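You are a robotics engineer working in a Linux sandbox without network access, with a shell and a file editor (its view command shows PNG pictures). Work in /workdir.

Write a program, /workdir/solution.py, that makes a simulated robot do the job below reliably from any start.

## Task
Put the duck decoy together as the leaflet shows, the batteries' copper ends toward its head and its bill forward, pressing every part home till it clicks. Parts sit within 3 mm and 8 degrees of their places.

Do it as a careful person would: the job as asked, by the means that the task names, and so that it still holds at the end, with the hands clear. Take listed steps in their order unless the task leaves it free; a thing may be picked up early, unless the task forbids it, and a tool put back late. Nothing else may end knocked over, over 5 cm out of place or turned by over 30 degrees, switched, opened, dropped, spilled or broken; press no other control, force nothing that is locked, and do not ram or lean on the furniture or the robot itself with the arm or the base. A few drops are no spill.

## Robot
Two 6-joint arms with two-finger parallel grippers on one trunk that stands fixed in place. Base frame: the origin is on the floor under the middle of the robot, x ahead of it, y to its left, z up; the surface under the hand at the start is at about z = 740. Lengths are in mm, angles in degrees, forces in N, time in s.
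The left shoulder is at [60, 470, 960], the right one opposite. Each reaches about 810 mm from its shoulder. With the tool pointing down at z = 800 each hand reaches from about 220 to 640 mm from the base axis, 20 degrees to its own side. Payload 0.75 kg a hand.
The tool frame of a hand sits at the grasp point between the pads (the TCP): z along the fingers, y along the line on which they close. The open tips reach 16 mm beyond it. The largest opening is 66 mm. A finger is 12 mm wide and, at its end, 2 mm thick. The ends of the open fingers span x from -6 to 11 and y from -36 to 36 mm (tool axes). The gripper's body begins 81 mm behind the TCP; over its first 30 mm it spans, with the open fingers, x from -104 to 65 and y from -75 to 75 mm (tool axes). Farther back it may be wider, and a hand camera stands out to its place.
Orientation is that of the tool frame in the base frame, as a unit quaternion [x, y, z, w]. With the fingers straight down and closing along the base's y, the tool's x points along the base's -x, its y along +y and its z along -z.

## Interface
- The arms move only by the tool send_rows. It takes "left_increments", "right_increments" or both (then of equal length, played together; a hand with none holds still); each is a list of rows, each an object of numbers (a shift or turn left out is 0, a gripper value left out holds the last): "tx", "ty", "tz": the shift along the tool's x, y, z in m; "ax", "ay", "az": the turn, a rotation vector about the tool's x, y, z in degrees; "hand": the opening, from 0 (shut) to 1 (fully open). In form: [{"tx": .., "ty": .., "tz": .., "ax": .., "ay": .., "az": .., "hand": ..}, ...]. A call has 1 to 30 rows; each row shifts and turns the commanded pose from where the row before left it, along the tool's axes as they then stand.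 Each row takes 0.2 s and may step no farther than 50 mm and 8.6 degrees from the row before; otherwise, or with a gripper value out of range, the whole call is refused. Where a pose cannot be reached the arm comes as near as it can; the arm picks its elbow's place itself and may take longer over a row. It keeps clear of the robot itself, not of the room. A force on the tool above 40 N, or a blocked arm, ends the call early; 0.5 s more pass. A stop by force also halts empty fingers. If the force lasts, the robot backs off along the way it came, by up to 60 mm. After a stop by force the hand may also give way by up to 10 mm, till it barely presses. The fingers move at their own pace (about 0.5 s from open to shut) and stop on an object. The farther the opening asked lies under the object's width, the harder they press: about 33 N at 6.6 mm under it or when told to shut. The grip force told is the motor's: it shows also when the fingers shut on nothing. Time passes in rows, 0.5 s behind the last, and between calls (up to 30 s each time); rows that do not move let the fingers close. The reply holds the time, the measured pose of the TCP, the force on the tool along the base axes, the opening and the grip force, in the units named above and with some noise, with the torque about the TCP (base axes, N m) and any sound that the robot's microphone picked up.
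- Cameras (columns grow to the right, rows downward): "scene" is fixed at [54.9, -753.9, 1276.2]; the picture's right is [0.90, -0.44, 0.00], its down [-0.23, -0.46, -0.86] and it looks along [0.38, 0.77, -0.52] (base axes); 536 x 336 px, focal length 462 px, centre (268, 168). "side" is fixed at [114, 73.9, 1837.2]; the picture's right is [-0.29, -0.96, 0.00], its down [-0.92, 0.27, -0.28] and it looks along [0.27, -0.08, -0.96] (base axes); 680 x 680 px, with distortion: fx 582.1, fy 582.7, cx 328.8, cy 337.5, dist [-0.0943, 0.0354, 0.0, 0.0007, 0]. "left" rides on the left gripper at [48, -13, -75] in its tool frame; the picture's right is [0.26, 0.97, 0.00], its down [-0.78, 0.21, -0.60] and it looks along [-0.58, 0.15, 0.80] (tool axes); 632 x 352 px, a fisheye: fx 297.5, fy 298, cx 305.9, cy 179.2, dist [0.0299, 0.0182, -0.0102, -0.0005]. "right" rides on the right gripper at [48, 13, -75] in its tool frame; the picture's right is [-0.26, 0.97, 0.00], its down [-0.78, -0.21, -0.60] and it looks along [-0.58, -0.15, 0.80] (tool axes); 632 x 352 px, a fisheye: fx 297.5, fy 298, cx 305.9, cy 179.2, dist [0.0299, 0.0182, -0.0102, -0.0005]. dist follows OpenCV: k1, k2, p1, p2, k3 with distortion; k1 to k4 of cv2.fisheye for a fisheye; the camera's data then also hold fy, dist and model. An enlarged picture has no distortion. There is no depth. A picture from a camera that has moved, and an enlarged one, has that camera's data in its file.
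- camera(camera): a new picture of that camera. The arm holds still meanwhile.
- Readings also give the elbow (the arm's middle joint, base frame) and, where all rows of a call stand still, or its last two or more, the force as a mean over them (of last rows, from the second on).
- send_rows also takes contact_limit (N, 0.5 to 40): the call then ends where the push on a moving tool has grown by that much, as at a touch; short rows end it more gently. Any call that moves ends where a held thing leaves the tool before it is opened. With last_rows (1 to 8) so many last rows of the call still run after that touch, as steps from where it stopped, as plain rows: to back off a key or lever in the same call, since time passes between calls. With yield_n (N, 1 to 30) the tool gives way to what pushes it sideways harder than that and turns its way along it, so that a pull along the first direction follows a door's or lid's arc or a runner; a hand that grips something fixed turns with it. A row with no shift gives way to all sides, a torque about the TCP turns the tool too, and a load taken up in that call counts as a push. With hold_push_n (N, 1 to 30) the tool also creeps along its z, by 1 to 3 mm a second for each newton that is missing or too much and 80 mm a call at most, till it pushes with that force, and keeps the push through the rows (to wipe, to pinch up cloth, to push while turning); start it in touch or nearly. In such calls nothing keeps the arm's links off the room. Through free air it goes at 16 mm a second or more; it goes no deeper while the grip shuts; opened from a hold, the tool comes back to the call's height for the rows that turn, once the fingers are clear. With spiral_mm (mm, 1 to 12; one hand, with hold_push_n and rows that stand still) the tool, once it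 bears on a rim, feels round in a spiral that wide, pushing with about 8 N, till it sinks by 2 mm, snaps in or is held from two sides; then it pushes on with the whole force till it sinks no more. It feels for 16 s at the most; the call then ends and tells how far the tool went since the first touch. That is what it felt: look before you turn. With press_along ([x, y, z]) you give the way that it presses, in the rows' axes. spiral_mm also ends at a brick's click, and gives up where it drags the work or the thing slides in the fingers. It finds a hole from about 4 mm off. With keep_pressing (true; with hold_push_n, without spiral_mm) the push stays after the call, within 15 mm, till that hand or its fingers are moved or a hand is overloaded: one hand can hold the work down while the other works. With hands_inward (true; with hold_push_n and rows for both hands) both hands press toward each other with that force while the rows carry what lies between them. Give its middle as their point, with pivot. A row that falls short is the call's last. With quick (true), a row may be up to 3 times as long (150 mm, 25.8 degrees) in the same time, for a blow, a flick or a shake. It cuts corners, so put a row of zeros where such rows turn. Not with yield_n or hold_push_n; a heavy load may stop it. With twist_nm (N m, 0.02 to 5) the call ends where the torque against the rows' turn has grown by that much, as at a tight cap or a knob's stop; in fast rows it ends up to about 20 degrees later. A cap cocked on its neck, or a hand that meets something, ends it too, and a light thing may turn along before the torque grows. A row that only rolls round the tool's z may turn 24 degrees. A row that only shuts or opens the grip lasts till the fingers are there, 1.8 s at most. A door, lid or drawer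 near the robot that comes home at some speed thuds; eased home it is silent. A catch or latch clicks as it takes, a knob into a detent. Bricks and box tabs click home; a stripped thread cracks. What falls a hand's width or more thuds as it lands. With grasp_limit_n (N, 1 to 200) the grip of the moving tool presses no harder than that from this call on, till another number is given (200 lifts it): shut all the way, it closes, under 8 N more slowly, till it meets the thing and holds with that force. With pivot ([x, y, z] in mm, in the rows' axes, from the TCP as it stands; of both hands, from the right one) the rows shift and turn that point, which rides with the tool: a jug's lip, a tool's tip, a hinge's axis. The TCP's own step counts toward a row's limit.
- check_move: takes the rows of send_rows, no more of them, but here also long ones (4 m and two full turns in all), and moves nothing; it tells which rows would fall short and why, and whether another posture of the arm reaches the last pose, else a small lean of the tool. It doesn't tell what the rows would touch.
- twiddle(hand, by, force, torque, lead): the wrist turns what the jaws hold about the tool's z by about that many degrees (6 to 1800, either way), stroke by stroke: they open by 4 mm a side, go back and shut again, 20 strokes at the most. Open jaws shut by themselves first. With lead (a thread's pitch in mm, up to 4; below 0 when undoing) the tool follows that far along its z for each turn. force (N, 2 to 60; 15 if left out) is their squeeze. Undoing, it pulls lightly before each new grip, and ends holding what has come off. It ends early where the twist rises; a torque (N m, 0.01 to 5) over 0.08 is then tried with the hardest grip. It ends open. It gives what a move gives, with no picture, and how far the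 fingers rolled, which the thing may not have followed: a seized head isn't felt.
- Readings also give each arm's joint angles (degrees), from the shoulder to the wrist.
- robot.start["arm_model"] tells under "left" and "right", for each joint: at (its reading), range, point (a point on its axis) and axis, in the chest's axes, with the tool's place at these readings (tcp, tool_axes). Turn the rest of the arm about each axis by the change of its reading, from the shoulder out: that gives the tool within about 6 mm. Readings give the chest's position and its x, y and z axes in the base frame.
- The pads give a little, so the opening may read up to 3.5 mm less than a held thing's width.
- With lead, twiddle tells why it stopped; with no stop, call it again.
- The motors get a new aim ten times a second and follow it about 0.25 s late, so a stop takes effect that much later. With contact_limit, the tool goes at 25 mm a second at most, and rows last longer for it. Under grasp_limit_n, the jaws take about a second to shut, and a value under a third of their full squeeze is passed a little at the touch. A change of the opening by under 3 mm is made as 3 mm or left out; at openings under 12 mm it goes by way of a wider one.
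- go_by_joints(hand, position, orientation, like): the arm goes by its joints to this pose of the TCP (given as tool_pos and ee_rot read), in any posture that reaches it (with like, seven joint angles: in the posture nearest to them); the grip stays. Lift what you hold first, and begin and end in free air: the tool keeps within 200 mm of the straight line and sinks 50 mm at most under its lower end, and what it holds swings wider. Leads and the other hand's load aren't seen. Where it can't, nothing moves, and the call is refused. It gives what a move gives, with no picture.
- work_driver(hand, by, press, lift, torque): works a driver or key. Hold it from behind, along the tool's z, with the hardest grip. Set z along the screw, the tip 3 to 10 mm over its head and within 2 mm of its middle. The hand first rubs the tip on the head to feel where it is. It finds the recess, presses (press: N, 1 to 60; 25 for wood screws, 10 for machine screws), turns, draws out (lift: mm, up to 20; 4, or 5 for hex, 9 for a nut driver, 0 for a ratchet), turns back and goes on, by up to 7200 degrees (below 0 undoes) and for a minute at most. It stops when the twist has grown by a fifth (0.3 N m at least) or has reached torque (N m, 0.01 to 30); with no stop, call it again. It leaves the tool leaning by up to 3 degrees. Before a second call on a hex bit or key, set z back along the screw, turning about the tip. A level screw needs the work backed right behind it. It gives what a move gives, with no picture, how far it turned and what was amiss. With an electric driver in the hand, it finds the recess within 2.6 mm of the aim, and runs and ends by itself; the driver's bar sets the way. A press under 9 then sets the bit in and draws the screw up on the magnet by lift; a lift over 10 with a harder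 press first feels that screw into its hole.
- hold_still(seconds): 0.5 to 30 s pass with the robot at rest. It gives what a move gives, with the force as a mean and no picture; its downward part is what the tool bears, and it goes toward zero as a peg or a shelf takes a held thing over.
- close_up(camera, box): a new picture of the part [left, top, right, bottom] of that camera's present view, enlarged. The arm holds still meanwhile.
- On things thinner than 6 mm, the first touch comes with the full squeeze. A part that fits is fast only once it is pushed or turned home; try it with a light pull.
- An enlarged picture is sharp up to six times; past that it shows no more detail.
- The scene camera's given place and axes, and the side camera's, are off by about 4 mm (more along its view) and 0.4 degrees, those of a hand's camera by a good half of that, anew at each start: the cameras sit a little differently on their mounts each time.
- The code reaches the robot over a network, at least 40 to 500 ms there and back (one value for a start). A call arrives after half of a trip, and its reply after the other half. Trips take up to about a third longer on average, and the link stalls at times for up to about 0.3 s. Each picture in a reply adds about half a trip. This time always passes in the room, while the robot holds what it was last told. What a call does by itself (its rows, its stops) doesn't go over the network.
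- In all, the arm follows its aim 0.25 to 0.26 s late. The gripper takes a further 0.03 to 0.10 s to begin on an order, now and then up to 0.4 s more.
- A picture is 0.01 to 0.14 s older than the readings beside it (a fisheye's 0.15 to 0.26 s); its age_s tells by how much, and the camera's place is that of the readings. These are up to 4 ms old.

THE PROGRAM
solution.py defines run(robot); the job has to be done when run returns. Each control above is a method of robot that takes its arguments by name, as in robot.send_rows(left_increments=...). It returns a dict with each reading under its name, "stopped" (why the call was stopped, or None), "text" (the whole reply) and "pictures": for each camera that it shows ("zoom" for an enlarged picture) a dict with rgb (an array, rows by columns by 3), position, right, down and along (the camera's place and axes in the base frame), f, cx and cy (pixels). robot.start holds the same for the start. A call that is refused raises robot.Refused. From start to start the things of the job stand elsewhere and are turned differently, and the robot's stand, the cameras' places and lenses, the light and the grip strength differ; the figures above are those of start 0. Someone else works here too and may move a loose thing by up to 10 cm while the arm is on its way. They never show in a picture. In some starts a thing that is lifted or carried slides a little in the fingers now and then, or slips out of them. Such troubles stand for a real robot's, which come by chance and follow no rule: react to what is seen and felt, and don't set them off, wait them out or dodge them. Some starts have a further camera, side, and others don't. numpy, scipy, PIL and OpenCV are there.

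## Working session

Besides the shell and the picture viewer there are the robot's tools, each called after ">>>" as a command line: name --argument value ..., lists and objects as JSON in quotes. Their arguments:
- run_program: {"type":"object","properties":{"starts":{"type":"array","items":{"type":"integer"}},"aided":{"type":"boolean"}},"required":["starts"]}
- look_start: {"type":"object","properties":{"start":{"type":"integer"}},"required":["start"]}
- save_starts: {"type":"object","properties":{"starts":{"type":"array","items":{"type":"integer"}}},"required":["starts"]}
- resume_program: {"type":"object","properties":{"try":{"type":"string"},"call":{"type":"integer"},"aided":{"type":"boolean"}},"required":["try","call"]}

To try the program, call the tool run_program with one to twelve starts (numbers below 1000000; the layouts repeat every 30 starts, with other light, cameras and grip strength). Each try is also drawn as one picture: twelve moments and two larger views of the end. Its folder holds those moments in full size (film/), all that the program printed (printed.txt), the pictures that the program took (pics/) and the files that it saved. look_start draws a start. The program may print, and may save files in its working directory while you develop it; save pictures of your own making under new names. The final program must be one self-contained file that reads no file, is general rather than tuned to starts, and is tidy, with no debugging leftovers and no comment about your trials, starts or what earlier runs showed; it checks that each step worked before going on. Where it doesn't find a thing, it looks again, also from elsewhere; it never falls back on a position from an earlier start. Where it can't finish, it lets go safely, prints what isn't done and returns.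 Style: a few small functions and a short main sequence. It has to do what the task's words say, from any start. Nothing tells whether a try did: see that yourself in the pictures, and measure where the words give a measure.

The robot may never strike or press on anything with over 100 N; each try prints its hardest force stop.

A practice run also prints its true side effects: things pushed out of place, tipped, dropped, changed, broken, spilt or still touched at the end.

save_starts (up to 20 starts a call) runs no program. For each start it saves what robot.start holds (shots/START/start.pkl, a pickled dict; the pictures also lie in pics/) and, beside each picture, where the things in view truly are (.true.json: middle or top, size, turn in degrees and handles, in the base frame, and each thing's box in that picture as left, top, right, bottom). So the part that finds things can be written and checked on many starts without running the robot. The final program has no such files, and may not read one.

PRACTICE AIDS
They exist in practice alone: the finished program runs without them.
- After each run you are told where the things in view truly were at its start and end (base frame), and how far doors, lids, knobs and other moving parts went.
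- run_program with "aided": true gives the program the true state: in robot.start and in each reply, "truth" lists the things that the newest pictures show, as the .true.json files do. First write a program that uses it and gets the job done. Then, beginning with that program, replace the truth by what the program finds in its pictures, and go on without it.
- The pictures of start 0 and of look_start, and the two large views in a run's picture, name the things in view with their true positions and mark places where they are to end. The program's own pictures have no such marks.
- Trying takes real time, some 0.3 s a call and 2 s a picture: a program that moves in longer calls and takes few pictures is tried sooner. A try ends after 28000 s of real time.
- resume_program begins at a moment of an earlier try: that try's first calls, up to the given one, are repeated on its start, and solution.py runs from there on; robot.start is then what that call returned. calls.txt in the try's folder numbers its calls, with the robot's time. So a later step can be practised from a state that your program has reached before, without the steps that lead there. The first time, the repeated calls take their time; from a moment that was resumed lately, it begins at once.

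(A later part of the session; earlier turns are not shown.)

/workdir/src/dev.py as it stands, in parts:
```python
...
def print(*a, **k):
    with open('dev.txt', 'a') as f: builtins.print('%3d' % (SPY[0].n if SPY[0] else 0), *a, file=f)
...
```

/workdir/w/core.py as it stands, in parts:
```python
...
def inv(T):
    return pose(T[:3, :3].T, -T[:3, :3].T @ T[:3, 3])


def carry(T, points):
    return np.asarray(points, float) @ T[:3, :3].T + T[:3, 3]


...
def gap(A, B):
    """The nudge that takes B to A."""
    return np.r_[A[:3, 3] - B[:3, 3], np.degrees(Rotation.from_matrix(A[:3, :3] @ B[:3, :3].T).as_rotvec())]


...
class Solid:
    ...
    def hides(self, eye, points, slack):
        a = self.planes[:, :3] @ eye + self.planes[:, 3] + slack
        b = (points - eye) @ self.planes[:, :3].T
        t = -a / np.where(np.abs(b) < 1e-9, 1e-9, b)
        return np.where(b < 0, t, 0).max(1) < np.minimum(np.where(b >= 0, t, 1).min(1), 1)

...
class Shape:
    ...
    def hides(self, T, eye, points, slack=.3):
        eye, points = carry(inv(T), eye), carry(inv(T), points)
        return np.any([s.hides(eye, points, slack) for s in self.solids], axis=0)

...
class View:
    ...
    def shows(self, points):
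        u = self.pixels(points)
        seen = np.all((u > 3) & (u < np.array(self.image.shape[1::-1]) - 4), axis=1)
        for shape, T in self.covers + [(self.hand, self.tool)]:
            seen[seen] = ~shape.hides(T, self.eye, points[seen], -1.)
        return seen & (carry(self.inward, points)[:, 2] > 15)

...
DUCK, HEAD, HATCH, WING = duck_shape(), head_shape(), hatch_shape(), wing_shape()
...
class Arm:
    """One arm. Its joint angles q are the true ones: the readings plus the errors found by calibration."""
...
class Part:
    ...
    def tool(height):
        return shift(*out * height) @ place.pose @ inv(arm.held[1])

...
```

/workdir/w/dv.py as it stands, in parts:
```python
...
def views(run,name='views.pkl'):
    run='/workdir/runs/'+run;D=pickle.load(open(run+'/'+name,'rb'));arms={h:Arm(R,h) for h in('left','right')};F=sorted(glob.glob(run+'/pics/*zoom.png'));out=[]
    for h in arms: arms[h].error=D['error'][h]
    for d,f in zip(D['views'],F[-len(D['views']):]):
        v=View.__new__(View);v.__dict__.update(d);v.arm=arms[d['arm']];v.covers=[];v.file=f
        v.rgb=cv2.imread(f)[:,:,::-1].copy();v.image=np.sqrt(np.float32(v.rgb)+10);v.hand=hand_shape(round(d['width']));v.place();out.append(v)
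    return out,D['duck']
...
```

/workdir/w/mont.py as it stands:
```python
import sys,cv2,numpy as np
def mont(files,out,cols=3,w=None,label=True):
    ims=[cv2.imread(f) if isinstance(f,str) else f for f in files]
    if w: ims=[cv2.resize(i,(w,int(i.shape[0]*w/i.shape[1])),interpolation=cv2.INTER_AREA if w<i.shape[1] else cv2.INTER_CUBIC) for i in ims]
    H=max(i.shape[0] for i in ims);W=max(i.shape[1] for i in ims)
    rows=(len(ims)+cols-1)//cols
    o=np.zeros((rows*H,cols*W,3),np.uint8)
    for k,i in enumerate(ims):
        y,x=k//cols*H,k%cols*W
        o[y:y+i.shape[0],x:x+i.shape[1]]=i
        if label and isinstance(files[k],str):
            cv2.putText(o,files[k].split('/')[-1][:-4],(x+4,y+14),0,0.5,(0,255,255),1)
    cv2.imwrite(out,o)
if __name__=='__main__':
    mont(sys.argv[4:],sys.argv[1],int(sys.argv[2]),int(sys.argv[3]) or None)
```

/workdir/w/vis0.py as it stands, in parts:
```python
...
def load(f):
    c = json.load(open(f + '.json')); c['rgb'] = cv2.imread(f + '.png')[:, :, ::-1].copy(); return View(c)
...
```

```bash
cd /workdir/src; cat h_find.py i_handle.py dev.py x2.py x3.py x4.py; cat ../w/sv.py ../w/lay.py ../w/why.py
```

```text
# ---------------------------------------------------------------- finding the parts

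ON_TABLE = [8, 8, 2, 4, 4, 10]  # how far off a guess at a lying part may be


def table_grid(bench):
    x, y = np.mgrid[-200:380:4, -450:480:4]
    return carry(bench.duck, np.stack([x, y, 0 * x + TABLE + 14], axis=-1))


def seen_cells(view, grid):
    return cv2.erode(np.uint8(view.shows(grid.reshape(-1, 3))).reshape(grid.shape[:2]), np.ones((3, 3))) > 0


def blobs(bench, view, part):
    """The points over the table where the view shows a patch of the part's colour and size."""
    grid = table_grid(bench)
    seen = seen_cells(view, grid) & ((grid[..., 1] - bench.duck[1, 3]) * part.side >= 0)
    if not seen.any():
        return []
    colour = np.log(cv2.remap(view.image, np.float32(view.pixels(grid)), None, cv2.INTER_LINEAR) + 1)
    strength = np.clip((colour - np.median(colour[seen], axis=0)) @ part.tint, 0, 25 / part.shape.radius) * seen
    xx, xy, yy = (gaussian_filter(strength, part.shape.radius / 12, order=d) for d in ((2, 0), (1, 1), (0, 2)))
    roundness = -(xx + yy) - np.hypot(xx - yy, 2 * xy)
    peaks = (roundness == cv2.dilate(roundness, np.ones((11, 11)))) & (roundness > roundness.max() / 5)
    return grid[peaks][np.argsort(-roundness[peaks])[:5]]


def shown(view, shape, T):
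    """The share of a shape that lies open to the view."""
    return 0. if T is None else view.shows(carry(T, shape.skin())).mean()


def recognise(bench, part, views, point, radius):
    """The match in the first view for the part lying within radius of a point; all views have a say in it."""
    guesses = [shift(*point[:2], bench.table) @ turn(z=yaw) @ rest for rest in part.rests for yaw in range(0, 360, 10)]
    matches = [fit(part.shape, views[:1], T, ON_TABLE) for T in search(part.shape, views[0], guesses, radius, 10, True)]
    return max(matches, default=Match(None, 0., 0),
               key=lambda m: m.score + sum(fit(part.shape, [v], m.pose, [3] * 6).score for v in views[1:]))


def inspect(bench, part, view, point):
    """Looks at what may be the part from near by, till it is plain how it lies; tells whether it is the part."""
    views, radius, toward = [view], part.shape.radius, np.zeros(3)
    match = recognise(bench, part, views, point, 10 + radius / 2)
    if match.share < .75 or shown(view, part.shape, match.pose) < .45:
        return False
    print('  blob', part.name, point - bench.duck[:3, 3], '%.2f' % match.share, match.count)  #dev
    for _ in range(4):
        if part.shape is RECEIVER:  # only its label tells which way round it is
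            toward = match.pose[:3, 2]
            plain = len(views) > 1 and any(unit(v.eye - match.pose[:3, 3]) @ toward > .25 for v in views[:-1])
        else:
            plain = match.share > .8 and shown(views[0], part.shape, match.pose) > .8
        point = carry(match.pose, part.shape.middle)
        near = None if plain else bench.view_of(point, radius + 40, (170 + radius, 230 + radius), [part], toward)
        if near is None:
            break
        views.insert(0, near)
        match = recognise(bench, part, views, point, 15)
        print('    near', gap(match.pose, bench.duck) if match.count else None, '%.2f' % match.share, match.count)  #dev
        if match.share < .65:
            return False
    part.place = Place(match.pose)
    return True


def find_leaflet(bench):
    """Finds where the leaflet stands; till then the arms keep out of every place where it may stand."""
    guesses = [bench.duck @ shift(185, y, TABLE) @ turn(z=yaw) for y in (-70, 0, 70) for yaw in range(-12, 13, 3)]
    views = []
    for y in (200, -200) * 3:
        views += filter(None, [bench.view_of(carry(bench.duck, (140, y, TABLE)), 240, (350, 440))])
        found = [T for view in views for T in search(LEAFLET, view, guesses, 70, 2, level=True)]
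        found = [T @ shift(y=along) for T in found for along in range(-60, 61, 15)]
        match = best_fit(LEAFLET, views, found, [10, 10, 1, .2, .3, 4], (20, 14, 10))
        print('  leaflet', match.count and gap(match.pose, bench.duck), '%.2f' % match.share, match.count)  #dev
        if len(views) > 1 and match.share > .7 and match.count > 150:
            bench.leaflet = match.pose
            return


def survey(bench, parts, near=None):
    """Looks at what has been seen least of the table, first of all near a point, till these parts are found."""
    grid = table_grid(bench)

    def around(point, radius):
        return np.exp(-np.sum((grid - point)[..., :2] ** 2, axis=2) / radius ** 2)

    unseen = .05 + around(carry(bench.duck, (30, -270, 0)), 250) + around(carry(bench.duck, (30, 270, 0)), 250)
    unseen += 0 if near is None else 20 * around(near, 100)
    for shape, T in bench.things()[:2]:
        unseen *= 1 - .9 * shape.hides(T, T[:3, 3] + 1000 * UP, grid.reshape(-1, 3)).reshape(unseen.shape)
    for part in parts:
        part.place = None
    for _ in range(30):
        target = grid.reshape(-1, 3)[gaussian_filter(unseen, 14, mode="constant").argmax()]
        unseen *= 1 - .6 * around(target, 90)
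        view = bench.view_of(target, 240, (330, 440))
        print('  survey', (target - bench.duck[:3, 3])[:2], view and view.arm.name)  #dev
        if view:
            unseen *= 1 - .85 * cv2.erode(np.float32(seen_cells(view, grid)), np.ones((9, 9)))
            for part in sorted(parts, key=lambda p: -p.shape.radius):
                view.covers = bench.things()
                if part.place is None:
                    any(inspect(bench, part, view, point) for point in blobs(bench, view, part))
        if all(part.place for part in parts):
            return
    raise Trouble("not in sight: " + ", ".join(part.name for part in parts if part.place is None))


# ---------------------------------------------------------------- taking and fitting the parts

def look_again(bench, arm, part, radius=25):
    """The part's pose from where the hand is now, or None if it is not about where it was."""
    T, shape = part.place.pose, part.shape
    view = arm.look(carry(T, shape.middle), shape.radius + radius, bench.things(part))
    guesses = [nudge(T, [0, 0, 0, 0, 0, yaw]) for yaw in (-12, -6, 0, 6, 12)]
    match = best_fit(shape, [view], [T] + search(shape, view, guesses, radius, 2, level=True), [4, 4, 2, 3, 3, 6])
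    print('  look', part.name, gap(match.pose, T), '%.2f' % match.share, match.count)  #dev
    return match.pose if match.share > .6 else None


def look_in_hand(bench, arm, sure):
    """Finds how the part sits in the fingers, where it may have slid; gives the view."""
    part, grip = arm.held
    view, T, axes = arm.look(arm.tool[:3, 3], 75, bench.things()), arm.tool @ grip, arm.tool[:3, :3]
    match = fit(part.shape, [view], T, [.3] * 6 if sure else [2, 1, 2, 3, 4, 3], (4, 3) if sure else (12, 8, 4, 3), axes)
    guesses = [arm.tool @ turn(y=angle) @ grip for angle in range(-40, 41, 8)]
    slid = best_fit(part.shape, [view], [T] + search(part.shape, view, guesses, 12), [4, 1, 4, 2, 6, 2], (12, 8, 4, 3), axes)
    print('  in hand', gap(inv(arm.tool) @ match.pose, grip), '%.2f' % match.share, match.count, 'slid', slid.count and gap(inv(arm.tool) @ slid.pose, grip), '%.2f' % slid.share, slid.count)  #dev
    match = slid if slid.share > match.share + .1 else match
    if match.share > .55:
        arm.held = part, inv(arm.tool) @ match.pose
    return view


def take(bench, part, arm, grasp, place):
    """Closes the hand on the part; tells whether the part was where the plan had it."""
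    part.place, T = place, place.pose @ grasp.tool
    play = max([PLAY] + [p for p in (12, 16) if bench.clearance(arm, arm.joints(T), grasp.width + p, part) > 2])
    bench.use(arm).grip(grasp.width + play)
    bench.travel(arm, arm.joints(T @ shift(z=-BACK)))
    seen = look_again(bench, arm, part)
    if seen is None:
        survey(bench, [part], place.pose[:3, 3])
        return False
    part.place, T = place._replace(pose=seen), seen @ grasp.tool
    if np.any(apart(seen, place.pose) > [8, 12]) or arm.spare(T) < 0:
        return False
    arm.straight(T @ shift(z=-18))
    arm.settle(T @ shift(z=-18), 1.5)
    arm.straight(T, 9)
    arm.settle(T, 1.2)
    print('  at grasp', gap(arm.tool, T))  #dev
    arm.grip(0)
    print('  width', arm.width, grasp.width, gap(arm.tool, T))  #dev
    arm.held, part.firm = (part, inv(arm.tool) @ seen), grasp.firm
    if not -6 < arm.width - grasp.width < 5:
        raise Trouble(f"the fingers did not close on the {part.name}")
    return True


def lift(arm):
    """Takes the held part out of its place."""
    part = arm.held[0]
    if part.place:
        place, part.place = part.place, None
        arm.straight(shift(*place.out * place.clear) @ arm.tool if place.clear else arm.tool @ shift(z=-BACK))


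def let_go(arm, place):
    part, grip = arm.held
    part.place, arm.held = place._replace(pose=arm.tool @ grip), None
    arm.grip(arm.width + PLAY + 1)
    arm.straight(arm.tool @ shift(z=-BACK))


def press(arm, place, clicks):
    """Pushes harder and harder into the seat till it clicks; tells whether it did."""
    rest, start = arm.aim, arm.tool[:3, 3]
    for force in range(5, 36, 5):
        if arm.clicks > clicks or (start - arm.tool[:3, 3]) @ place.out > 7:
            break
        arm.lean(rest, place.pose[:3, 3], -force * place.out)
        print('    press', force, 'moved', arm.tool[:3, 3] - start, 'F', arm.force, arm.width, arm.clicks - clicks)  #dev
    arm.send(arm.rows([rest], 8) + [{}])
    return arm.clicks > clicks


def put(bench, part, arm, place, last):
    """Puts the held part at the place, and presses it home if that is its seat."""
    out = place.out if place.mouth else UP

    def tool(height):
        return shift(*out * height) @ place.pose @ inv(arm.held[1])

    def height():
        return gap(arm.tool @ arm.held[1], place.pose)[:3] @ out

    turning = bool(part.place and part.place.mouth) and apart(part.place.pose, place.pose)[0] < 8
    arc = arm.line(tool(max(height(), 1))) if turning else None
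    turning = arc is not None and min(bench.clearance(arm, q) for q in arc) > 0
    if turning:
        arm.move(arc, 15)
    else:
        lift(arm)
        look_in_hand(bench, arm, False)
        bench.travel(arm, arm.joints(tool(place.clear) if place.mouth else tool(0) @ shift(z=-BACK)))
    view, clicks = look_in_hand(bench, arm, not turning), arm.clicks
    if place.mouth:
        view.covers = bench.things()[2:] + [(part.shape, arm.tool @ arm.held[1])]
        duck = fit(DUCK, [view], bench.duck, [1, 1, .5, .2, .2, .3], (10, 5, 3))
        print('  duck', gap(duck.pose, bench.duck), '%.2f' % duck.share, duck.count)  #dev
        if duck.share > .6:
            place = place._replace(pose=duck.pose @ inv(bench.duck) @ place.pose)
    if arm.spare(tool(0)) < 0 or bench.clearance(arm, arm.joints(tool(0))) < -1:
        print('  cannot put', arm.spare(tool(0)), bench.clearance(arm, arm.joints(tool(0))))  #dev
        return
    above = 2 if turning else place.mouth + 4
    arm.straight(tool(above))
    arm.settle(tool(above), .7 if place.mouth and not turning else 1.2)
    print('  above', gap(arm.tool, tool(above)), 'F', arm.force)  #dev
    part.place = place
    for depth in [place.mouth - 5, place.mouth / 3] * (above > 4) + [0]:
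        arm.move([arm.joints(tool(depth))], 4)
        print('  in %.0f' % depth, gap(arm.tool, tool(depth)), 'F', arm.force, arm.width, arm.clicks - clicks)  #dev
        if height() > max(depth + 3.5, 6) and arm.clicks == clicks:
            raise Trouble(f"the {part.name} caught on its way in")
    if last and not press(arm, place, clicks):
        raise Trouble(f"the {part.name} did not click")
    part.home = last
    let_go(arm, place)


def recover(bench, part):
    """Gets the hands free after a step that went wrong."""
    for arm in bench.arms:
        if arm.held and arm.width < 5:
            arm.held, near = None, arm.tool[:3, 3]
            arm.grip(20)
            arm.straight(arm.tool @ shift(z=-BACK))
            survey(bench, [part], near)
        elif arm.held:
            lift(arm)


def install(bench, part):
    for _ in range(12):
        try:
            steps = plan(bench, part)
            print(part.name, '%.0f' % bench.cost, [(a.name, g.width, gap(p.pose, bench.duck).round().tolist()) for a, g, p in steps[1 - len(steps) % 2::2]], 'from', steps[0][0].name, np.round(steps[0][2].pose @ steps[0][1].tool, 1)[:3, 2])  #dev
            if not any(arm.held for arm in bench.arms):
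                if not take(bench, part, *steps.pop(0)):
                    continue
            put(bench, part, steps[0][0], steps[0][2], len(steps) == 1)
        except Trouble as trouble:
            print(trouble)
            recover(bench, part)
        if part.home:
            look_again(bench, next(arm for arm in bench.arms if arm.q[0] > -25), part)  #dev
            return
    raise Trouble(f"the {part.name} is not fitted")


# ---------------------------------------------------------------- development only
import pickle, time
np.set_printoptions(precision=1, suppress=True, linewidth=220)
import builtins, sys, traceback
SPY = [None]
def print(*a, **k):
    with open('dev.txt', 'a') as f: builtins.print('%3d' % (SPY[0].n if SPY[0] else 0), *a, file=f)
class Spy:
    def __init__(s, robot):
        s.robot, s.start, s.Refused, s.log, s.n, s.t0, s.last = robot, robot.start, robot.Refused, [], 0, time.time(), robot.start
        s.truth = robot.start.get('truth'); SPY[0] = s
        if 'right' not in s.start.get('pictures', {}) or 'left' not in s.start['pictures']:
            s.start = dict(s.start, pictures={h: s.camera(camera=h)['pictures'][h] for h in ('left', 'right')})
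    def __getattr__(s, name):
        def call(**k):
            r = getattr(s.robot, name)(**k); s.n += 1
            d = {a: b for a, b in r.items() if a not in ('pictures',)}
            d['call'], d['args'], d['n'] = name, k, s.n
            s.log.append(d)
            if 'time_s' in r: s.last = r
            if r.get('heard') or r.get('stopped'): print('      **', r.get('heard'), r.get('stopped'))
            if r.get('truth'): s.truth = r['truth']
            return r
        return call
    def save(s):
        pickle.dump(s.log, open('log.pkl', 'wb')); print('calls', s.n, 'real %.0f s' % (time.time() - s.t0), 'robot', s.last['time_s'])
VIEWS = []
_look = Arm.look
def look(self, point, radius, covers=()):
    v = _look(self, point, radius, covers); v.n = self.robot.n; v.width = self.width; v.tag = TAG[0]; VIEWS.append(v); return v
Arm.look = look
TAG = ['']
_fit = fit
def fit(shape, views, *a, **k):
    m = _fit(shape, views, *a, **k)
    for v in views:
        if m.count and hasattr(v, 'n'):
            best = v.__dict__.setdefault('fits', {}); name = next(n for n in ('DUCK','HEAD','HATCH','WING','BATTERY','RECEIVER','LEAFLET') if globals()[n] is shape)
            if name not in best or m.score > best[name][1]: best[name] = (v.inward @ m.pose, m.score)
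    return m
def dump_views(bench, name='views.pkl'):
    pickle.dump(dict(duck=bench.duck, error={a.name: a.error for a in bench.arms},
        views=[dict(n=v.n, arm=v.arm.name, read=v.read, mount=v.mount, f=v.f, centre=v.centre, width=v.width, tag=v.tag, fits=getattr(v, 'fits', {})) for v in VIEWS]), open(name, 'wb'))
def save_state(b, name):
    pickle.dump(dict(duck=b.duck, leaflet=b.leaflet, arms=[dict(error=a.error, aim=a.aim, way=a.way, adrift=a.adrift, held=a.held and (b.parts.index(a.held[0]), a.held[1])) for a in b.arms], n=b.robot.n,
        parts=[dict(place=p.place and tuple(p.place), home=p.home, firm=p.firm) for p in b.parts]), open(name + '.pkl', 'wb'))
    print('STATE', name, 'call', b.robot.n, 'time', b.robot.last['time_s'], 'real %.0f' % (time.time() - b.robot.t0))
def load_state(b, name):
    D = pickle.load(open(name, 'rb')); b.duck, b.leaflet = D['duck'], D.get('leaflet'); b.robot.n += D['n']
    for p, d in zip(b.parts, D['parts']):
        if 'place' in d: p.__dict__.update(d); p.place = p.place and Place(*p.place)
    for a, d in zip(b.arms, D['arms']):
        a.adrift = False; a.__dict__.update(d); a.held = a.held and (b.parts[a.held[0]], a.held[1])
def start(robot):
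    b = Bench(Spy(robot)); b.parts = [battery(40), battery(-11.8), receiver(), hatch(), head(), wing(1), wing(-1)]; return b
def show(b):
    for p in b.parts: print(' ', p.name, p.place and gap(p.place.pose, b.duck))
def said(r):
    t = r['text']; return ' | '.join(l for l in t.split('\n') if not l.startswith(('left', 'right', 'chest', 'time_s', 'truth')))[:400]
def tell(robot, name):
    return [(t['centre'], t['yaw'], t['tilt']) for t in robot.truth or [] if name in t['name']]
def run(robot):
    b = start(robot)
    try:
        load_state(b, STATE)
        for k, p in enumerate(b.parts):
            if not p.home:
                save_state(b, 's%d' % k); install(b, p)
    except Exception: print(traceback.format_exc())
    finally:
        b.robot.save(); dump_views(b); builtins.print([p.name for p in b.parts if not p.home])
def run(robot):
    b = start(robot)
    try:
        b.find_duck()
        for arm in b.arms: b.learn_arm(arm)
        print('duck', gap(b.duck, np.eye(4)), b.misfit.max(), b.arms[0].error, b.arms[1].error)
        save_state(b, 'cal')
        TAG[0] = 'wide'
        find_leaflet(b)
        survey(b, b.parts); show(b)
        save_state(b, 's0')
    finally:
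        b.robot.save(); dump_views(b)
def run(robot):
    def go(**k):
        t=time.time();r=robot.send_rows(**k);builtins.print(r['time_s'],r['left_tool_pos'],r['left_force'],r['left_grip_width'],r.get('heard'),'%.1f'%(time.time()-t),said(r));return r
    go(left_increments=[{}])
    go(left_increments=[{}]*3,hold_push_n=15,spiral_mm=3)
    go(left_increments=[{}])
    go(left_increments=[{}]*10,hold_push_n=25)
    go(left_increments=[{}])
    go(left_increments=[{'hand':.5},{}])
    go(left_increments=[{'tz':-.02}]*3)
    robot.close_up(camera='left',box=[200,50,420,270])
from dv import *
import sys,core
from mont import mont
ims=[]
cols,w=int(sys.argv[1]),int(sys.argv[2])
for a in sys.argv[3:]:
    if '_' in a: V,duck=views(a);run=a;continue
    raw=a.endswith('r');n=int(a.rstrip('r'));v=min(V,key=lambda v:abs(v.n-n))
    im=draw(v,[] if raw else [(getattr(core,k),v.camera@T) for k,(T,sc) in getattr(v,'fits',{}).items() if sc>0],scale=w/v.rgb.shape[1])
    cv2.putText(im,'%s %d'%(run,v.n),(4,14),0,.5,(0,255,255),1);ims.append(im)
mont(ims,'/workdir/w/a.png',cols)
from dv import *
import time,sys
def truth(s):
    seen={}
    for g in sorted(glob.glob(f'/workdir/shots/{s}/**/*.true.json',recursive=True)):
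        J=json.load(open(g));J=J if isinstance(J,list) else J.get('things',J)
        for t in J:
            c=t.get('centre') or t.get('middle');seen[(t['name'],tuple(c))]=dict(t,c=np.array(c,float))
    return list(seen.values())
def bench(s,flip=1,hflip=1):
    b=Bench(R);Tr=truth(s);get=lambda k:[t for t in Tr if k in t['name']]
    W=sorted(get('decoy wing'),key=lambda t:-t['c'][1]);b.duck=shift(W[0]['c'][0]+106,W[0]['c'][1]-245,866)
    b.parts=[battery(40),battery(-11.8),receiver(),hatch(),head(),wing(1),wing(-1)]
    P=[shift(*t['c'])@turn(z=t['yaw']) for t in get('decoy battery')]
    t=get('receiver')[0];P.append(shift(*t['c'])@turn(z=t['yaw'])@turn(y=90*flip))
    t=get('hatch')[0];P.append(shift(*t['c'][:2],747)@turn(z=t['yaw']))
    t=get('duck head')[0];P.append(shift(*t['c'])@turn(z=t['yaw'])@turn(x=t['tilt']*hflip)@shift(*-HEAD.middle));P[-1][2,3]+=max(0,740-carry(P[-1],HEAD.points)[:,2].min())
    P+=[shift(*W[0]['c'])@shift(y=-110),shift(*W[1]['c'])@shift(y=110)@turn(z=180)]
    for p,T in zip(b.parts,P): p.place=Place(T)
    t=(get('duck decoy leaflet')+[dict(c=b.duck[:3,3]+[290,20,0],yaw=-88)])[0];b.leaflet=shift(*t['c'][:2],740)@turn(z=t['yaw']+90)@shift(x=-96.5)
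    return b
def kind(b,p): return 'seat' if p.clear and not p.toll else 'hole' if p.clear else 'table'
if __name__=='__main__':
  for s in map(int,sys.argv[1:]):
    b=bench(s%30,*[(1,1),(-1,-1)][s//30]);out=[]
    for p in b.parts:
        t=time.time()
        try: st=plan(b,p);o='%s %.0f '%(p.name[:4],b.cost)+''.join(a.name[0].upper()+kind(b,pl)[0] for a,g,pl in st[1::2])
        except Trouble as e: o=p.name[:4]+' NONE'
        out.append('%-22s'%(o+' %.0fs'%(time.time()-t)));p.place=in_base(b,p.seat)
    print(s,''.join(out),flush=True)
from lay import *
def why(b,p,pl,top=7):
    rows=[]
    for arm in b.arms:
        for S in p.twins:
            for g in p.grasps:
                T=pl.pose@S@g.tool;sp=[arm.spare(X) for X in (T,T@shift(z=-BACK),shift(*pl.out*pl.clear)@T)]
                h=carry(T,hand_shape(g.width+PLAY).points)[:,2].min()-b.table
                rows.append((min(min(sp)-2,(h-.8)*3),arm,S,g,sp,h,T))
    rows.sort(key=lambda r:-r[0])
    for r in rows[:top]:
        m,arm,S,g,sp,h,T=r;print('  ',arm.name,'spare',np.array(sp),'h %.1f'%h,'q',arm.joints(T).round(),'tz',T[:3,2],'room %.1f'%room_cost(b,p,arm,g,pl,S),'c %.1f'%b.clearance(arm,arm.joints(T),g.width+PLAY,p))
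if __name__=='__main__':
  for a in sys.argv[1:]:
    s,k=map(int,a.split(','));b=bench(s)
    for p in b.parts[:k]: p.place=in_base(b,p.seat)
    p=b.parts[k];print(s,p.name,'pick');why(b,p,p.place)
```

View /workdir/start0/pics/000_side.png

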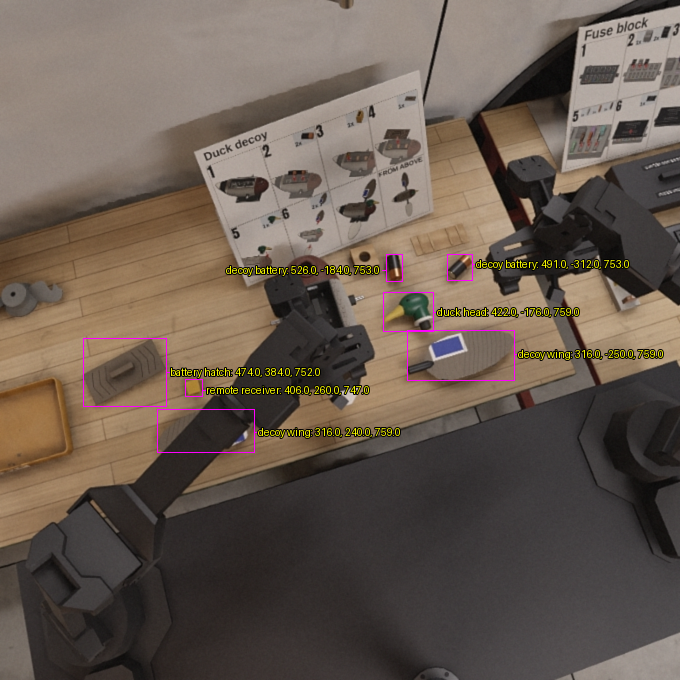

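```bash
cd /workdir/runs; ls | tail -5; cat 023_start14/printed.txt | cut -c1-420; cat 022_start14/dev.txt | cut -c1-200 | head -90
```

```text
020_start8
020_start9
021_start14
022_start14
023_start14
537.9 [367.0, 94.2, 874.4] [2.5, -1.8, -0.6] 24.7 None 0.8 
550.1 [365.7, 93.0, 861.5] [-0.4, -0.1, 4.8] 24.7 snap 10.7 the left tool went since the first touch: [-2.7, 0.6, -10.5] | heard: snap | stopped in row 3 (left hand): it sank and bears again, or is held from two sides; the commanded pose is now the measured one
551.1 [365.7, 93.1, 861.5] [0.3, -0.5, 3.5] 24.7 None 0.9 
554.0 [366.0, 92.9, 861.2] [-11.3, 11.8, 25.1] 25.0 None 2.5 
555.2 [366.0, 92.9, 861.2] [-10.1, 12.2, 24.6] 25.0 None 0.9 
557.7 [365.6, 93.1, 861.4] [-1.2, -0.8, -0.6] 32.9 None 1.9 
559.2 [361.8, 97.4, 887.1] [0.1, 0.3, -1.9] 32.9 None 1.0 
 57 STATE s0 call 57 time 182.4 real 2
 57 battery 31 [('right', 50, [-147.0, -102.0, -113.0, 16.0, 4.0, 28.0]), ('left', 26, [40.0, 0.0, -17.0, 0.0, 0.0, 0.0])] from right [-0. -0. -1.]
 61   look battery [-0.8 -0.3  0.7  1.5 -1.9  0.2] 1.00 250
 66   at grasp [ 0.3  0.6 -0.7 -0.1 -0.1  0.2]
 67   width 49.0 50 [ 0.8  0.6 -0.2  0.1 -0.1  0.1]
 69   in hand [-0.  -1.  -0.9 -0.1 -0.3  0. ] 0.95 113 slid [ 0.  -1.  -0.9 -0.2 -1.3  0. ] 0.95 113
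 72   in hand [-0.1  0.   0.   0.1 -0.  -0.1] 0.21 113 slid [ -0.1  -0.2   5.7  -0.2 -27.9   0.3] 1.00 110
 79   above [ 0.5  0.8 -0.5  0.1 -0.2 -0.1] F [-0.1 -0.1 -3. ]
 80   in 0 [ 0.6  2.   1.3  0.5 -0.2 -0. ] F [-0.9 -2.   0.3] 49.0 0
 82 battery 17 [('left', 26, [40.0, 0.0, -17.0, 0.0, 0.0, 0.0])] from left [ 0.  0. -1.]
 87   look battery [-2.8  4.5 -1.6 -1.2 -1.1  0.4] 0.99 221
100   at grasp [ 0.2  1.  -0.9  0.3 -0.1 -0.1]
101   width 25.2 26 [ 0.2 -0.3 -0.2 -0.  -0.2  0.1]
103   in hand [-1.   1.1 -0.2  0.9 -0.2 -0.2] 0.96 100 slid [-1.   1.1 -0.1  0.4 -0.2 -0.2] 0.96 99
105   in hand [ 0.8 -0.2  0.3  0.   0.   0.1] 0.75 100 slid [ 0.6 -0.3  1.2  0.2  1.3  0.3] 0.82 99
105   duck [-0.1  0.2 -0.   0.1 -0.   0.1] 0.90 357
113   above [ 0.6 -0.1  1.1  0.  -0.1  0.1] F [ 0.4  0.4 -1.8]
114   in 19 [ 0.8 -1.   2.  -0.1 -0.1  0.1] F [ 0.2 -0.2  0.9] 25.2 0
115   in 8 [ 0.8 -0.7  1.9 -0.2 -0.3  0. ] F [0.7 0.6 0.5] 25.2 0
116   in 0 [ 0.4 -0.3  2.1 -0.2 -0.3 -0. ] F [ 1.3 -0.3  0.5] 25.2 0
117     press 5 moved [-0.3  0.2 -2.1] F [ 0.  -0.8  9.9] 25.2 0
118       ** snap None
118     press 10 moved [-0.3  0.2 -2.1] F [-0.9  1.1 11.8] 25.2 1
122   look battery [-0.2 -0.1  0.1  0.5  0.3 -0.3] 0.70 223
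122 STATE s1 call 122 time 309.4 real 77
122 battery 32 [('right', 26, [-150.0, -140.0, -113.0, 0.0, 0.0, 93.0]), ('left', 26, [-12.0, -0.0, -17.0, 0.0, 0.0, 0.0])] from right [ 0.  0. -1.]
126   look battery [-1.1 -0.5  3.7 -2.2 -3.5 -0.7] 0.93 238
136   at grasp [-0.8 -0.2 -1.2 -0.  -0.1  0. ]
137   width 25.0 26 [-1.9 -0.8 -1.1 -0.2  0.1  0. ]
139   in hand [ 0.5 -0.6 -0.9 -0.8  0.1  0.1] 0.99 104 slid [ 0.5 -0.6 -0.9 -0.4  0.1  0.1] 0.99 104
141   in hand [ 0.3 -0.2  0.4 -0.   0.1 -0.1] 0.90 107 slid [ 0.3 -0.3  0.5 -0.3  0.2 -0.1] 0.90 109
149   above [-0.7  0.5 -0.2  0.2  0.2  0.1] F [ 0.3 -1.3 -2.6]
150   in 0 [ 0.5  1.8  2.3  0.4 -0.2  0.1] F [-0.4 -1.8  0.5] 25.0 0
152 battery 18 [('left', 26, [-12.0, -0.0, -17.0, 0.0, 0.0, 0.0])] from left [ 0.  0. -1.]
156   look battery [ 0.1  0.4 -2.8  0.6 -3.8  0.1] 0.96 223
162   at grasp [0.  0.1 0.8 0.3 0.1 0.1]
163   width 25.0 26 [ 0.  -0.3  1.3  0.3  0.1  0.1]
165   in hand [-0.7 -0.  -0.6  1.4 -0.1  0.1] 0.99 100 slid [-0.7 -0.  -0.6  0.6 -0.1  0.1] 0.99 100
167   in hand [0.2 0.4 0.2 0.  0.1 0.3] 0.53 99 slid [ 1.5  0.3 -0.2 -0.1 -0.7  1.1] 0.80 103
167   duck [ 0.2  0.1 -0.2  0.1  0.   0. ] 0.91 231
174   above [-0.2  0.1  0.3  0.1  0.1  0.2] F [ 1.3 -0.9 -0.7]
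175   in 19 [ 2.5 -0.9  6.9 -0.5 -0.4  0.1] F [-2.3 -0.2  7.4] 25.0 0
175 the battery caught on its way in
176 battery 12 [('left', 26, [-12.0, -0.0, -17.0, 0.0, 0.0, 0.0])] from left [ 0. -0. -1.]
177   in hand [-0.4  0.6 -0.1  0.4  0.9 -1.5] 0.89 102 slid [-0.4  0.6 -0.1  0.2  0.9 -1.5] 0.89 102
179   in hand [ 0.3 -0.5  0.4  0.  -0.1 -0. ] 0.76 101 slid [ 0.1 -0.7  0.8 -0.1 -0.2  1. ] 0.86 101
179   duck [ 0.   0.1 -0.2  0.1  0.   0. ] 0.92 225
186   above [-0.4  0.1  0.   0.   0.  -0. ] F [-0.6  1.2 -2.3]
187   in 19 [ 1.5 -0.4  3.4 -0.2 -0.4 -0.1] F [ 0.8 -0.9  1.4] 25.0 0
188   in 8 [ 0.9 -0.2  2.4 -0.1  0.1  0.2] F [ 0.1 -0.3  0.2] 25.0 0
189   in 0 [ 1.3  0.3  2.7 -0.1  0.1  0.2] F [ 0.4 -1.   0.6] 25.0 0
190       ** snap None
190     press 5 moved [-0.3  0.2 -2.6] F [ 0.1 -0.1 14.3] 25.0 1
194   look battery [-0.4 -0.4  0.3  0.2 -0.6  0.1] 0.79 178
194 STATE s2 call 194 time 447.6 real 166
194 receiver 31 [('left', 26, [-53.0, 132.0, -114.0, -0.0, -0.0, -114.0]), ('left', 26, [-57.0, -0.0, -22.0, 0.0, 0.0, 0.0])] from left [ 0.1  0.5 -0.9]
197   look receiver [-0.2  0.4  0.2  7.3 -0.5  0.6] 0.92 194
202   at grasp [ 0.8  0.1  0.4 -0.1 -0.1  0. ]
203   width 24.7 26 [ 0.6  0.3  0.2 -0.1  0.1 -0.1]
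205   in hand [-0.3  0.7 -0.8  0.6 -2.6  0.6] 0.74 74 slid [-1.5  1.6  2.3  1.1 -8.6  0.4] 0.85 72
207   in hand [ 0.1 -0.2 -0.   0.   0.  -0. ] 0.62 72 slid [ 1.  -0.7 -2.1 -0.7  3.1 -0.4] 0.79 72
213   above [ 0.1 -0.4 -1.   0.1 -0.1 -0.1] F [-2.   0.3 -2.5]
214   in 0 [ 5.1 -1.2  1.7  0.  -0.7 -0.3] F [-2.3  0.9  2.1] 24.7 0
216 receiver 16 [('left', 26, [-57.0, -0.0, -22.0, 0.0, 0.0, 0.0])] from left [ 0.  0. -1.]
220   look receiver [ 0.5 -0.9 -1.1 -0.2  0.3 -1. ] 0.95 195
231   at grasp [-0.3 -0.1 -0.9 -0.   0.  -0. ]
232   width 24.7 26 [ 1.  -1.  -0.6 -0.4 -0.3 -0. ]
234   in hand [ 0. -0.  0. -0.  0.  0.] 0.00 0 slid 0 0.00 0
236   in hand [-0.3  0.  -0.3  0.   0.3 -0. ] 0.71 73 slid [-0.5 -3.   0.2  1.   1.5  0.3] 1.00 84
236   duck [-0.6 -0.7  0.5  0.  -0.2  0. ] 0.98 172
244   above [ 1.   1.  -1.7  0.2 -0.2  0.1] F [ 3.5 -2.8 -0.4]
245   in 6 [ 0.8 -0.8  2.6 -0.2 -0.2 -0.2] F [-1.2  3.5  2.8] 24.7 0
246   in 4 [ 0.9 -0.8  4.9 -0.1 -0.2 -0.2] F [-3.6  4.3  6.4] 24.7 0
246 the receiver caught on its way in
247 receiver 9 [('left', 26, [-57.0, -0.0, -22.0, 0.0, 0.0, 180.0])] from left [-0. -0. -1.]
248   in hand [ 0.4 -0.1 -0.3  0.2  0.1  0. ] 0.99 84 slid [ 0.4 -0.1 -0.3  0.2  0.1  0. ] 0.99 85
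250   in hand [ 0.7  0.   0.5  0.  -0.3 -0. ] 0.63 86 slid [ 0.3  2.1  1.  -0.7 -1.  -0.8] 1.00 74
250   duck [-0.2  0.  -0.3  0.1 -0.   0.1] 0.95 284
255   above [-0.4 -0.2  0.4 -0.   0.2  0. ] F [ 0.6 -1.  -0.3]
256   in 6 [ 2.4 -1.   3.8 -0.5 -0.4 -0.1] F [-2.3 -0.8  5.6] 24.7 0
256 the receiver caught on its way in
257 receiver 10 [('left', 26, [-57.0, -0.0, -22.0, 0.0, 0.0, 180.0])] from left [-0. -0. -1.]
258   in hand [ 0.  -0.1 -0.7  0.2  0.1 -0. ] 1.00 74 slid [ 0.1 -0.1 -0.8  0.1  0.1 -0. ] 1.00 74
260   in hand [-0.1 -0.2 -0.  -0.  -0.   0. ] 1.00 74 slid [-0.3 -0.2  0.2 -0.  -0.1  0.1] 1.00 74
260   duck [-0.3  0.  -0.1  0.  -0.   0.1] 0.98 283
268   above [-0.6 -0.1 -0.4  0.   0.   0.1] F [ 0.9 -1.6 -0.3]
269   in 6 [ 1.1 -1.6  4.1 -0.3 -0.2 -0.1] F [-1.5  3.   5.1] 24.7 0
269 the receiver caught on its way in
270 receiver 10 [('left', 26, [-57.0, -0.0, -22.0, 0.0, 0.0, 180.0])] from left [-0. -0. -1.]
271   in hand [ 0.6 -0.1 -0.4  0.4  0.9  0.7] 1.00 75 slid [ 0.7 -0.1 -0.4  0.4  0.9  0.6] 1.00 75
```

```bash
cd /workdir/runs; python3 -c "
import pickle,numpy as np
L=pickle.load(open('022_start14/log.pkl','rb'))
for d in L[:3]+L[5:7]: print({k:(v if k!='args' else str(v)[:100]) for k,v in d.items() if k not in ('text',)})
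"; cat ../w/dv.py
```

```text
{'stopped': None, 'taken': '', 'call': 'camera', 'args': "{'camera': 'left'}", 'n': 1}
{'stopped': None, 'taken': '', 'call': 'camera', 'args': "{'camera': 'right'}", 'n': 2}
{'stopped': None, 'time_s': 188.4, 'left_tool_pos': [267.0, 615.0, 1087.9], 'left_ee_rot': [-0.314, 0.949, 0.012, 0.001], 'left_force': [2.5, 1.1, 0.7], 'left_mean force': [1.89, 1.14, 0.26], 'left_torque': [0.07, -0.02, -0.02], 'left_grip_width': 66.0, 'left_grip_force': 0.1, 'left_joint angles': [-34.0, -20.2, 0.0, 105.4, -1.3, 94.4, 2.5], 'left_elbow': [19.9, 442.9, 1261.8], 'right_tool_pos': [414.7, -238.7, 1048.7], 'right_ee_rot': [0.637, 0.73, 0.228, -0.098], 'right_force': [-2.0, -1.2, -0.1], 'right_mean force': [-1.93, -1.21, -0.66], 'right_torque': [-0.04, 0.06, 0.04], 'right_grip_width': 66.0, 'right_grip_force': 0.0, 'right_joint angles': [23.2, -0.6, 0.0, 97.7, 23.7, 65.1, 98.6], 'right_elbow': [112.1, -448.2, 1261.1], "right joints allow a turn about the tool's z of": [70.0, -270.0], 'chest position': [-0.1, 0.0, 959.9], 'chest axes': [[1.0, 0.0, 0.0], [0.0, 1.0, 0.0], [0.0, 0.0, 1.0]], 'call': 'send_rows', 'args': "{'right_increments': [{'hand': 1.0}, {}]}", 'n': 58}
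{'stopped': None, '2.80 times; it has an f, cx and cy of its own': '', 'call': 'close_up', 'args': "{'camera': 'right', 'box': [206, 0, 400, 180]}", 'n': 61}
{'stopped': None, 'time_s': 200.4, 'left_tool_pos': [266.1, 614.8, 1088.3], 'left_ee_rot': [-0.315, 0.949, 0.012, 0.002], 'left_force': [1.4, 0.3, -0.4], 'left_torque': [0.01, -0.01, 0.03], 'left_grip_width': 66.0, 'left_grip_force': 0.0, 'left_joint angles': [-34.0, -20.4, 0.0, 105.5, -1.3, 94.5, 2.5], 'left_elbow': [19.2, 443.0, 1261.8], 'right_tool_pos': [461.6, -84.8, 780.6], 'right_ee_rot': [0.996, -0.088, 0.001, -0.001], 'right_force': [2.1, 0.1, 0.6], 'right_torque': [-0.03, 0.12, -0.02], 'right_grip_width': 66.0, 'right_grip_force': 0.3, 'right_joint angles': [43.8, 53.5, 0.0, 58.1, -0.1, 68.2, -126.1], 'right_elbow': [260.0, -279.2, 1091.1], "right joints allow a turn about the tool's z of": [300.0, -50.0], 'chest position': [-0.1, 0.0, 959.9], 'chest axes': [[1.0, 0.0, 0.0], [0.0, 1.0, 0.0], [0.0, 0.0, 1.0]], 'call': 'send_rows', 'args': "{'right_increments': [{'tx': -0.000949809695082422, 'ty': 0.0018500215133536936, 'tz': 0.01089395203", 'n': 62}
from core import *
import pickle,glob,json
np.set_printoptions(precision=2,suppress=True,linewidth=220)
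START=pickle.load(open('/workdir/shots/0/start.pkl','rb'))
class R: start=START
def views(run,name='views.pkl'):
    run='/workdir/runs/'+run;D=pickle.load(open(run+'/'+name,'rb'));arms={h:Arm(R,h) for h in('left','right')};F=sorted(glob.glob(run+'/pics/*zoom.png'));out=[]
    for h in arms: arms[h].error=D['error'][h]
    for d,f in zip(D['views'],F[-len(D['views']):]):
        v=View.__new__(View);v.__dict__.update(d);v.arm=arms[d['arm']];v.covers=[];v.file=f
        v.rgb=cv2.imread(f)[:,:,::-1].copy();v.image=np.sqrt(np.float32(v.rgb)+10);v.hand=hand_shape(round(d['width']));v.place();out.append(v)
    return out,D['duck']
def draw(v,items,scale=1.,gamma=.7,crop=None,dots=True):
    im=cv2.resize((255*(v.rgb[:,:,::-1]/255)**gamma).astype(np.uint8),None,fx=scale,fy=scale,interpolation=cv2.INTER_CUBIC)
    for shape,T in items:
        X,n,tint=shape.edges(v,T)
        if not len(X): continue
        u=v.pixels(carry(T,X));at,s=v.crossings(u,n,tint,4);ok=(s*np.exp(-.5*(at/.9)**2)).max(1)>.15
        for p,o in zip(u,ok): cv2.circle(im,tuple(((p+.5)*scale*16-8).astype(int).tolist()),16,(0,255,0) if o else (255,0,255),-1,cv2.LINE_AA,4)
    if crop is not None: x0,y0,x1,y1=(np.array(crop)*scale).astype(int);im=im[y0:y1,x0:x1]
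    return im
```

```bash
cd /workdir/w; export OMP_NUM_THREADS=1 OPENBLAS_NUM_THREADS=1; python3 -c "
from dv import *
for run in ['022_start14','020_start2']:
    D=pickle.load(open('/workdir/runs/'+run+'/views.pkl','rb'));L={d['n']:d for d in pickle.load(open('/workdir/runs/'+run+'/log.pkl','rb'))}
    nom={h:np.median([v['mount'][:3,3] for v in D['views'] if v['arm']==h],axis=0) for h in('left','right')}
    print(nom, Arm(R,'left').mount[:3,3])
    print([(v['n'],round(float(np.linalg.norm(v['mount'][:3,3]-nom[v['arm']])),1)) for v in D['views']])
D=pickle.load(open('/workdir/runs/022_start14/views.pkl','rb'));L={d['n']:d for d in pickle.load(open('/workdir/runs/022_start14/log.pkl','rb'))}
for v in D['views'][:12]:
    a=Arm(R,v['arm']);M=inv(a.mount)@v['mount'];print(L[v['n']]['args']['box'],gap(M,np.eye(4)),M[:3,0],v['centre'])
"
```

```text
{'left': array([ 47.77, -12.  , -75.52]), 'right': array([ 47.55,  12.57, -74.26])} [ 48.58 -12.45 -75.13]
[(61, 0.5), (69, 0.6), (72, 0.3), (87, 0.5), (103, 0.8), (105, 0.3), (122, 0.3), (126, 0.3), (139, 0.4), (141, 0.5), (156, 1.0), (165, 1.1), (167, 0.7), (177, 0.5), (179, 0.6), (194, 0.4), (197, 0.6), (205, 0.4), (207, 1.3), (220, 1.6), (234, 1.3), (236, 1.7), (248, 1.6), (250, 0.7), (258, 0.3), (260, 0.0), (271, 0.4), (273, 0.7), (282, 0.1), (284, 1.7), (294, 1.6), (296, 0.6), (307, 0.2), (309, 1.4), (320, 1.9), (322, 0.5), (334, 0.4), (336, 1.2), (343, 1.6), (345, 0.5), (354, 0.5), (356, 0.7)]
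{'left': array([ 47.47, -12.52, -75.49]), 'right': array([ 47.5 ,  12.84, -74.26])} [ 48.58 -12.45 -75.13]
[(5, 0.5), (8, 0.7), (10, 1.1), (13, 0.7), (16, 0.0), (18, 0.4), (21, 0.3), (23, 0.7), (27, 0.6), (29, 0.9), (31, 1.1), (33, 0.7), (36, 0.7), (39, 1.0), (41, 0.6), (43, 0.6), (46, 0.6), (49, 0.9), (51, 1.1), (53, 0.9), (56, 0.2), (59, 0.5), (61, 0.5), (63, 0.4), (66, 0.4), (69, 0.8), (72, 0.6), (75, 1.3), (78, 0.2)]
[206, 0, 400, 180] [ 0.14 -0.27 -0.14 -0.03 -0.07  0.08] [1. 0. 0.] [325.5 606.2]
[99, 0, 514, 352] [ 0.15  0.18 -0.28  0.01 -0.14  0.04] [1. 0. 0.] [314.  321.6]
[99, 0, 514, 352] [-0.29 -0.03  0.48  0.01  0.01  0.23] [ 1.  0. -0.] [314.  321.6]
[205, 0, 402, 183] [ 0.35  1.13  0.65  0.11 -0.12 -0.02] [ 1. -0.  0.] [323.6 597.4]
[102, 0, 515, 352] [ 0.35  1.67  0.63  0.07 -0.04  0.1 ] [1. 0. 0.] [309.7 321.6]
[102, 0, 515, 352] [ 0.42  0.75  0.42  0.04 -0.13  0.06] [1. 0. 0.] [309.7 321.6]
[210, 0, 405, 183] [ 0.19  1.19  0.    0.05 -0.1   0.03] [1. 0. 0.] [309.8 600.1]
[214, 0, 407, 178] [-0.27 -0.22  0.16 -0.17 -0.09  0.11] [1. 0. 0.] [299.3 611. ]
[99, 0, 514, 352] [-0.07  0.27 -0.1  -0.09 -0.08  0.18] [1. 0. 0.] [314.  321.6]
[99, 0, 514, 352] [-0.57  0.11  0.36  0.1   0.04  0.18] [ 1.  0. -0.] [314.  321.6]
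[205, 0, 398, 177] [-0.3   1.29  0.97 -0.   -0.09  0.12] [1. 0. 0.] [330.7 612.3]
[102, 0, 515, 352] [-0.39  1.66  0.77  0.02 -0.09  0.16] [1. 0. 0.] [309.7 321.6]
```

```bash
cd /workdir/w; export OMP_NUM_THREADS=1 OPENBLAS_NUM_THREADS=1; python3 sv.py 3 420 022_start14 205 220 234r 236 260 167
```

```text
(no output)
```

View /workdir/w/a.png

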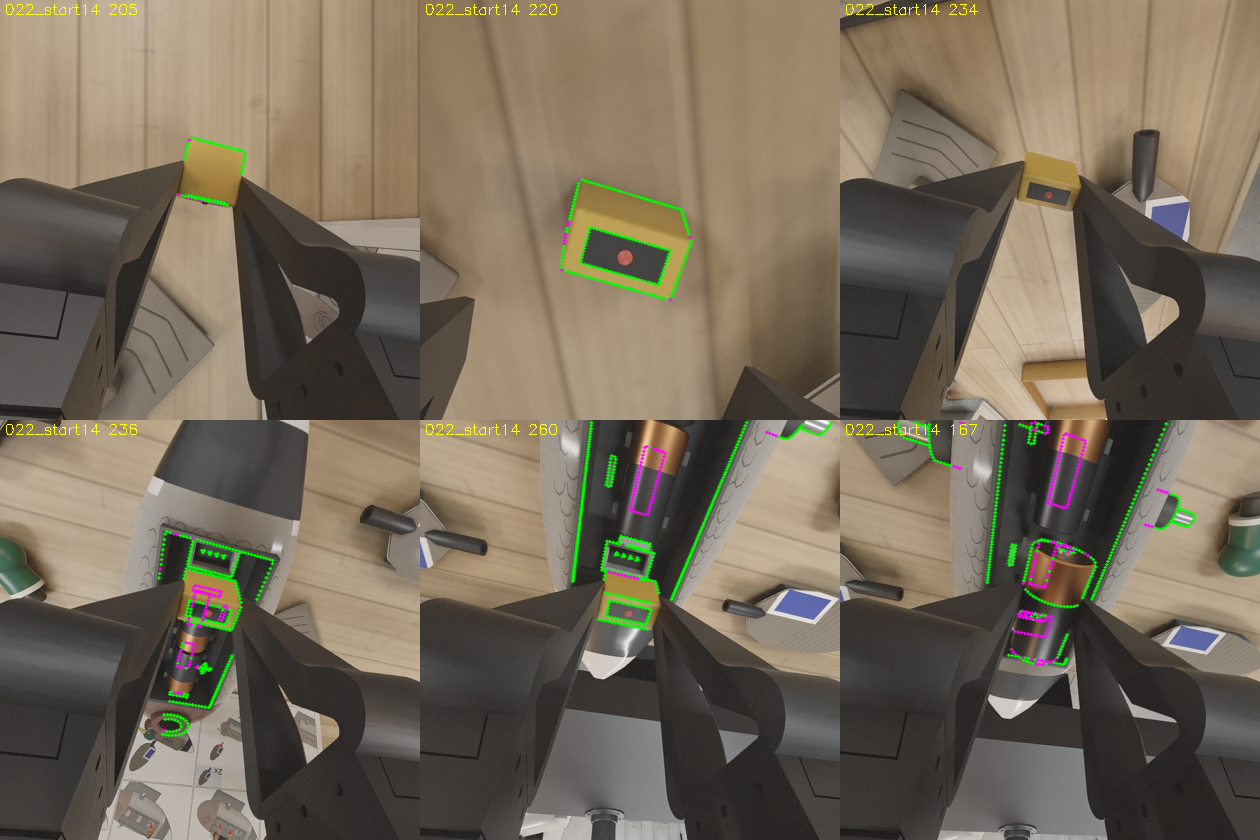

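```bash
cd /workdir/w; export OMP_NUM_THREADS=1 OPENBLAS_NUM_THREADS=1; python3 -c "
from dv import *
V,duck=views('022_start14');v=[v for v in V if v.n==234][0]
print(gap(v.tool,duck),v.eye-duck[:3,3],v.tool[:3,:3])
P=carry(v.tool,[(0,0,10),(0,0,20)])
print([s.hides(carry(inv(duck),v.eye),carry(inv(duck),P),-1) for s in DUCK.solids])
print(v.shows(P))
"
```

```text
[ -43.73  131.92  -36.31   96.61 -151.79    1.12] [-52.3   80.23  41.76] [[-0.42 -0.91  0.01]
 [-0.91  0.42 -0.01]
 [ 0.01 -0.01 -1.  ]]
[array([False, False]), array([False, False]), array([False, False]), array([False, False]), array([False, False]), array([False, False]), array([False, False]), array([False, False]), array([False, False]), array([False, False]), array([False, False]), array([False, False]), array([False, False])]
[False False]
```

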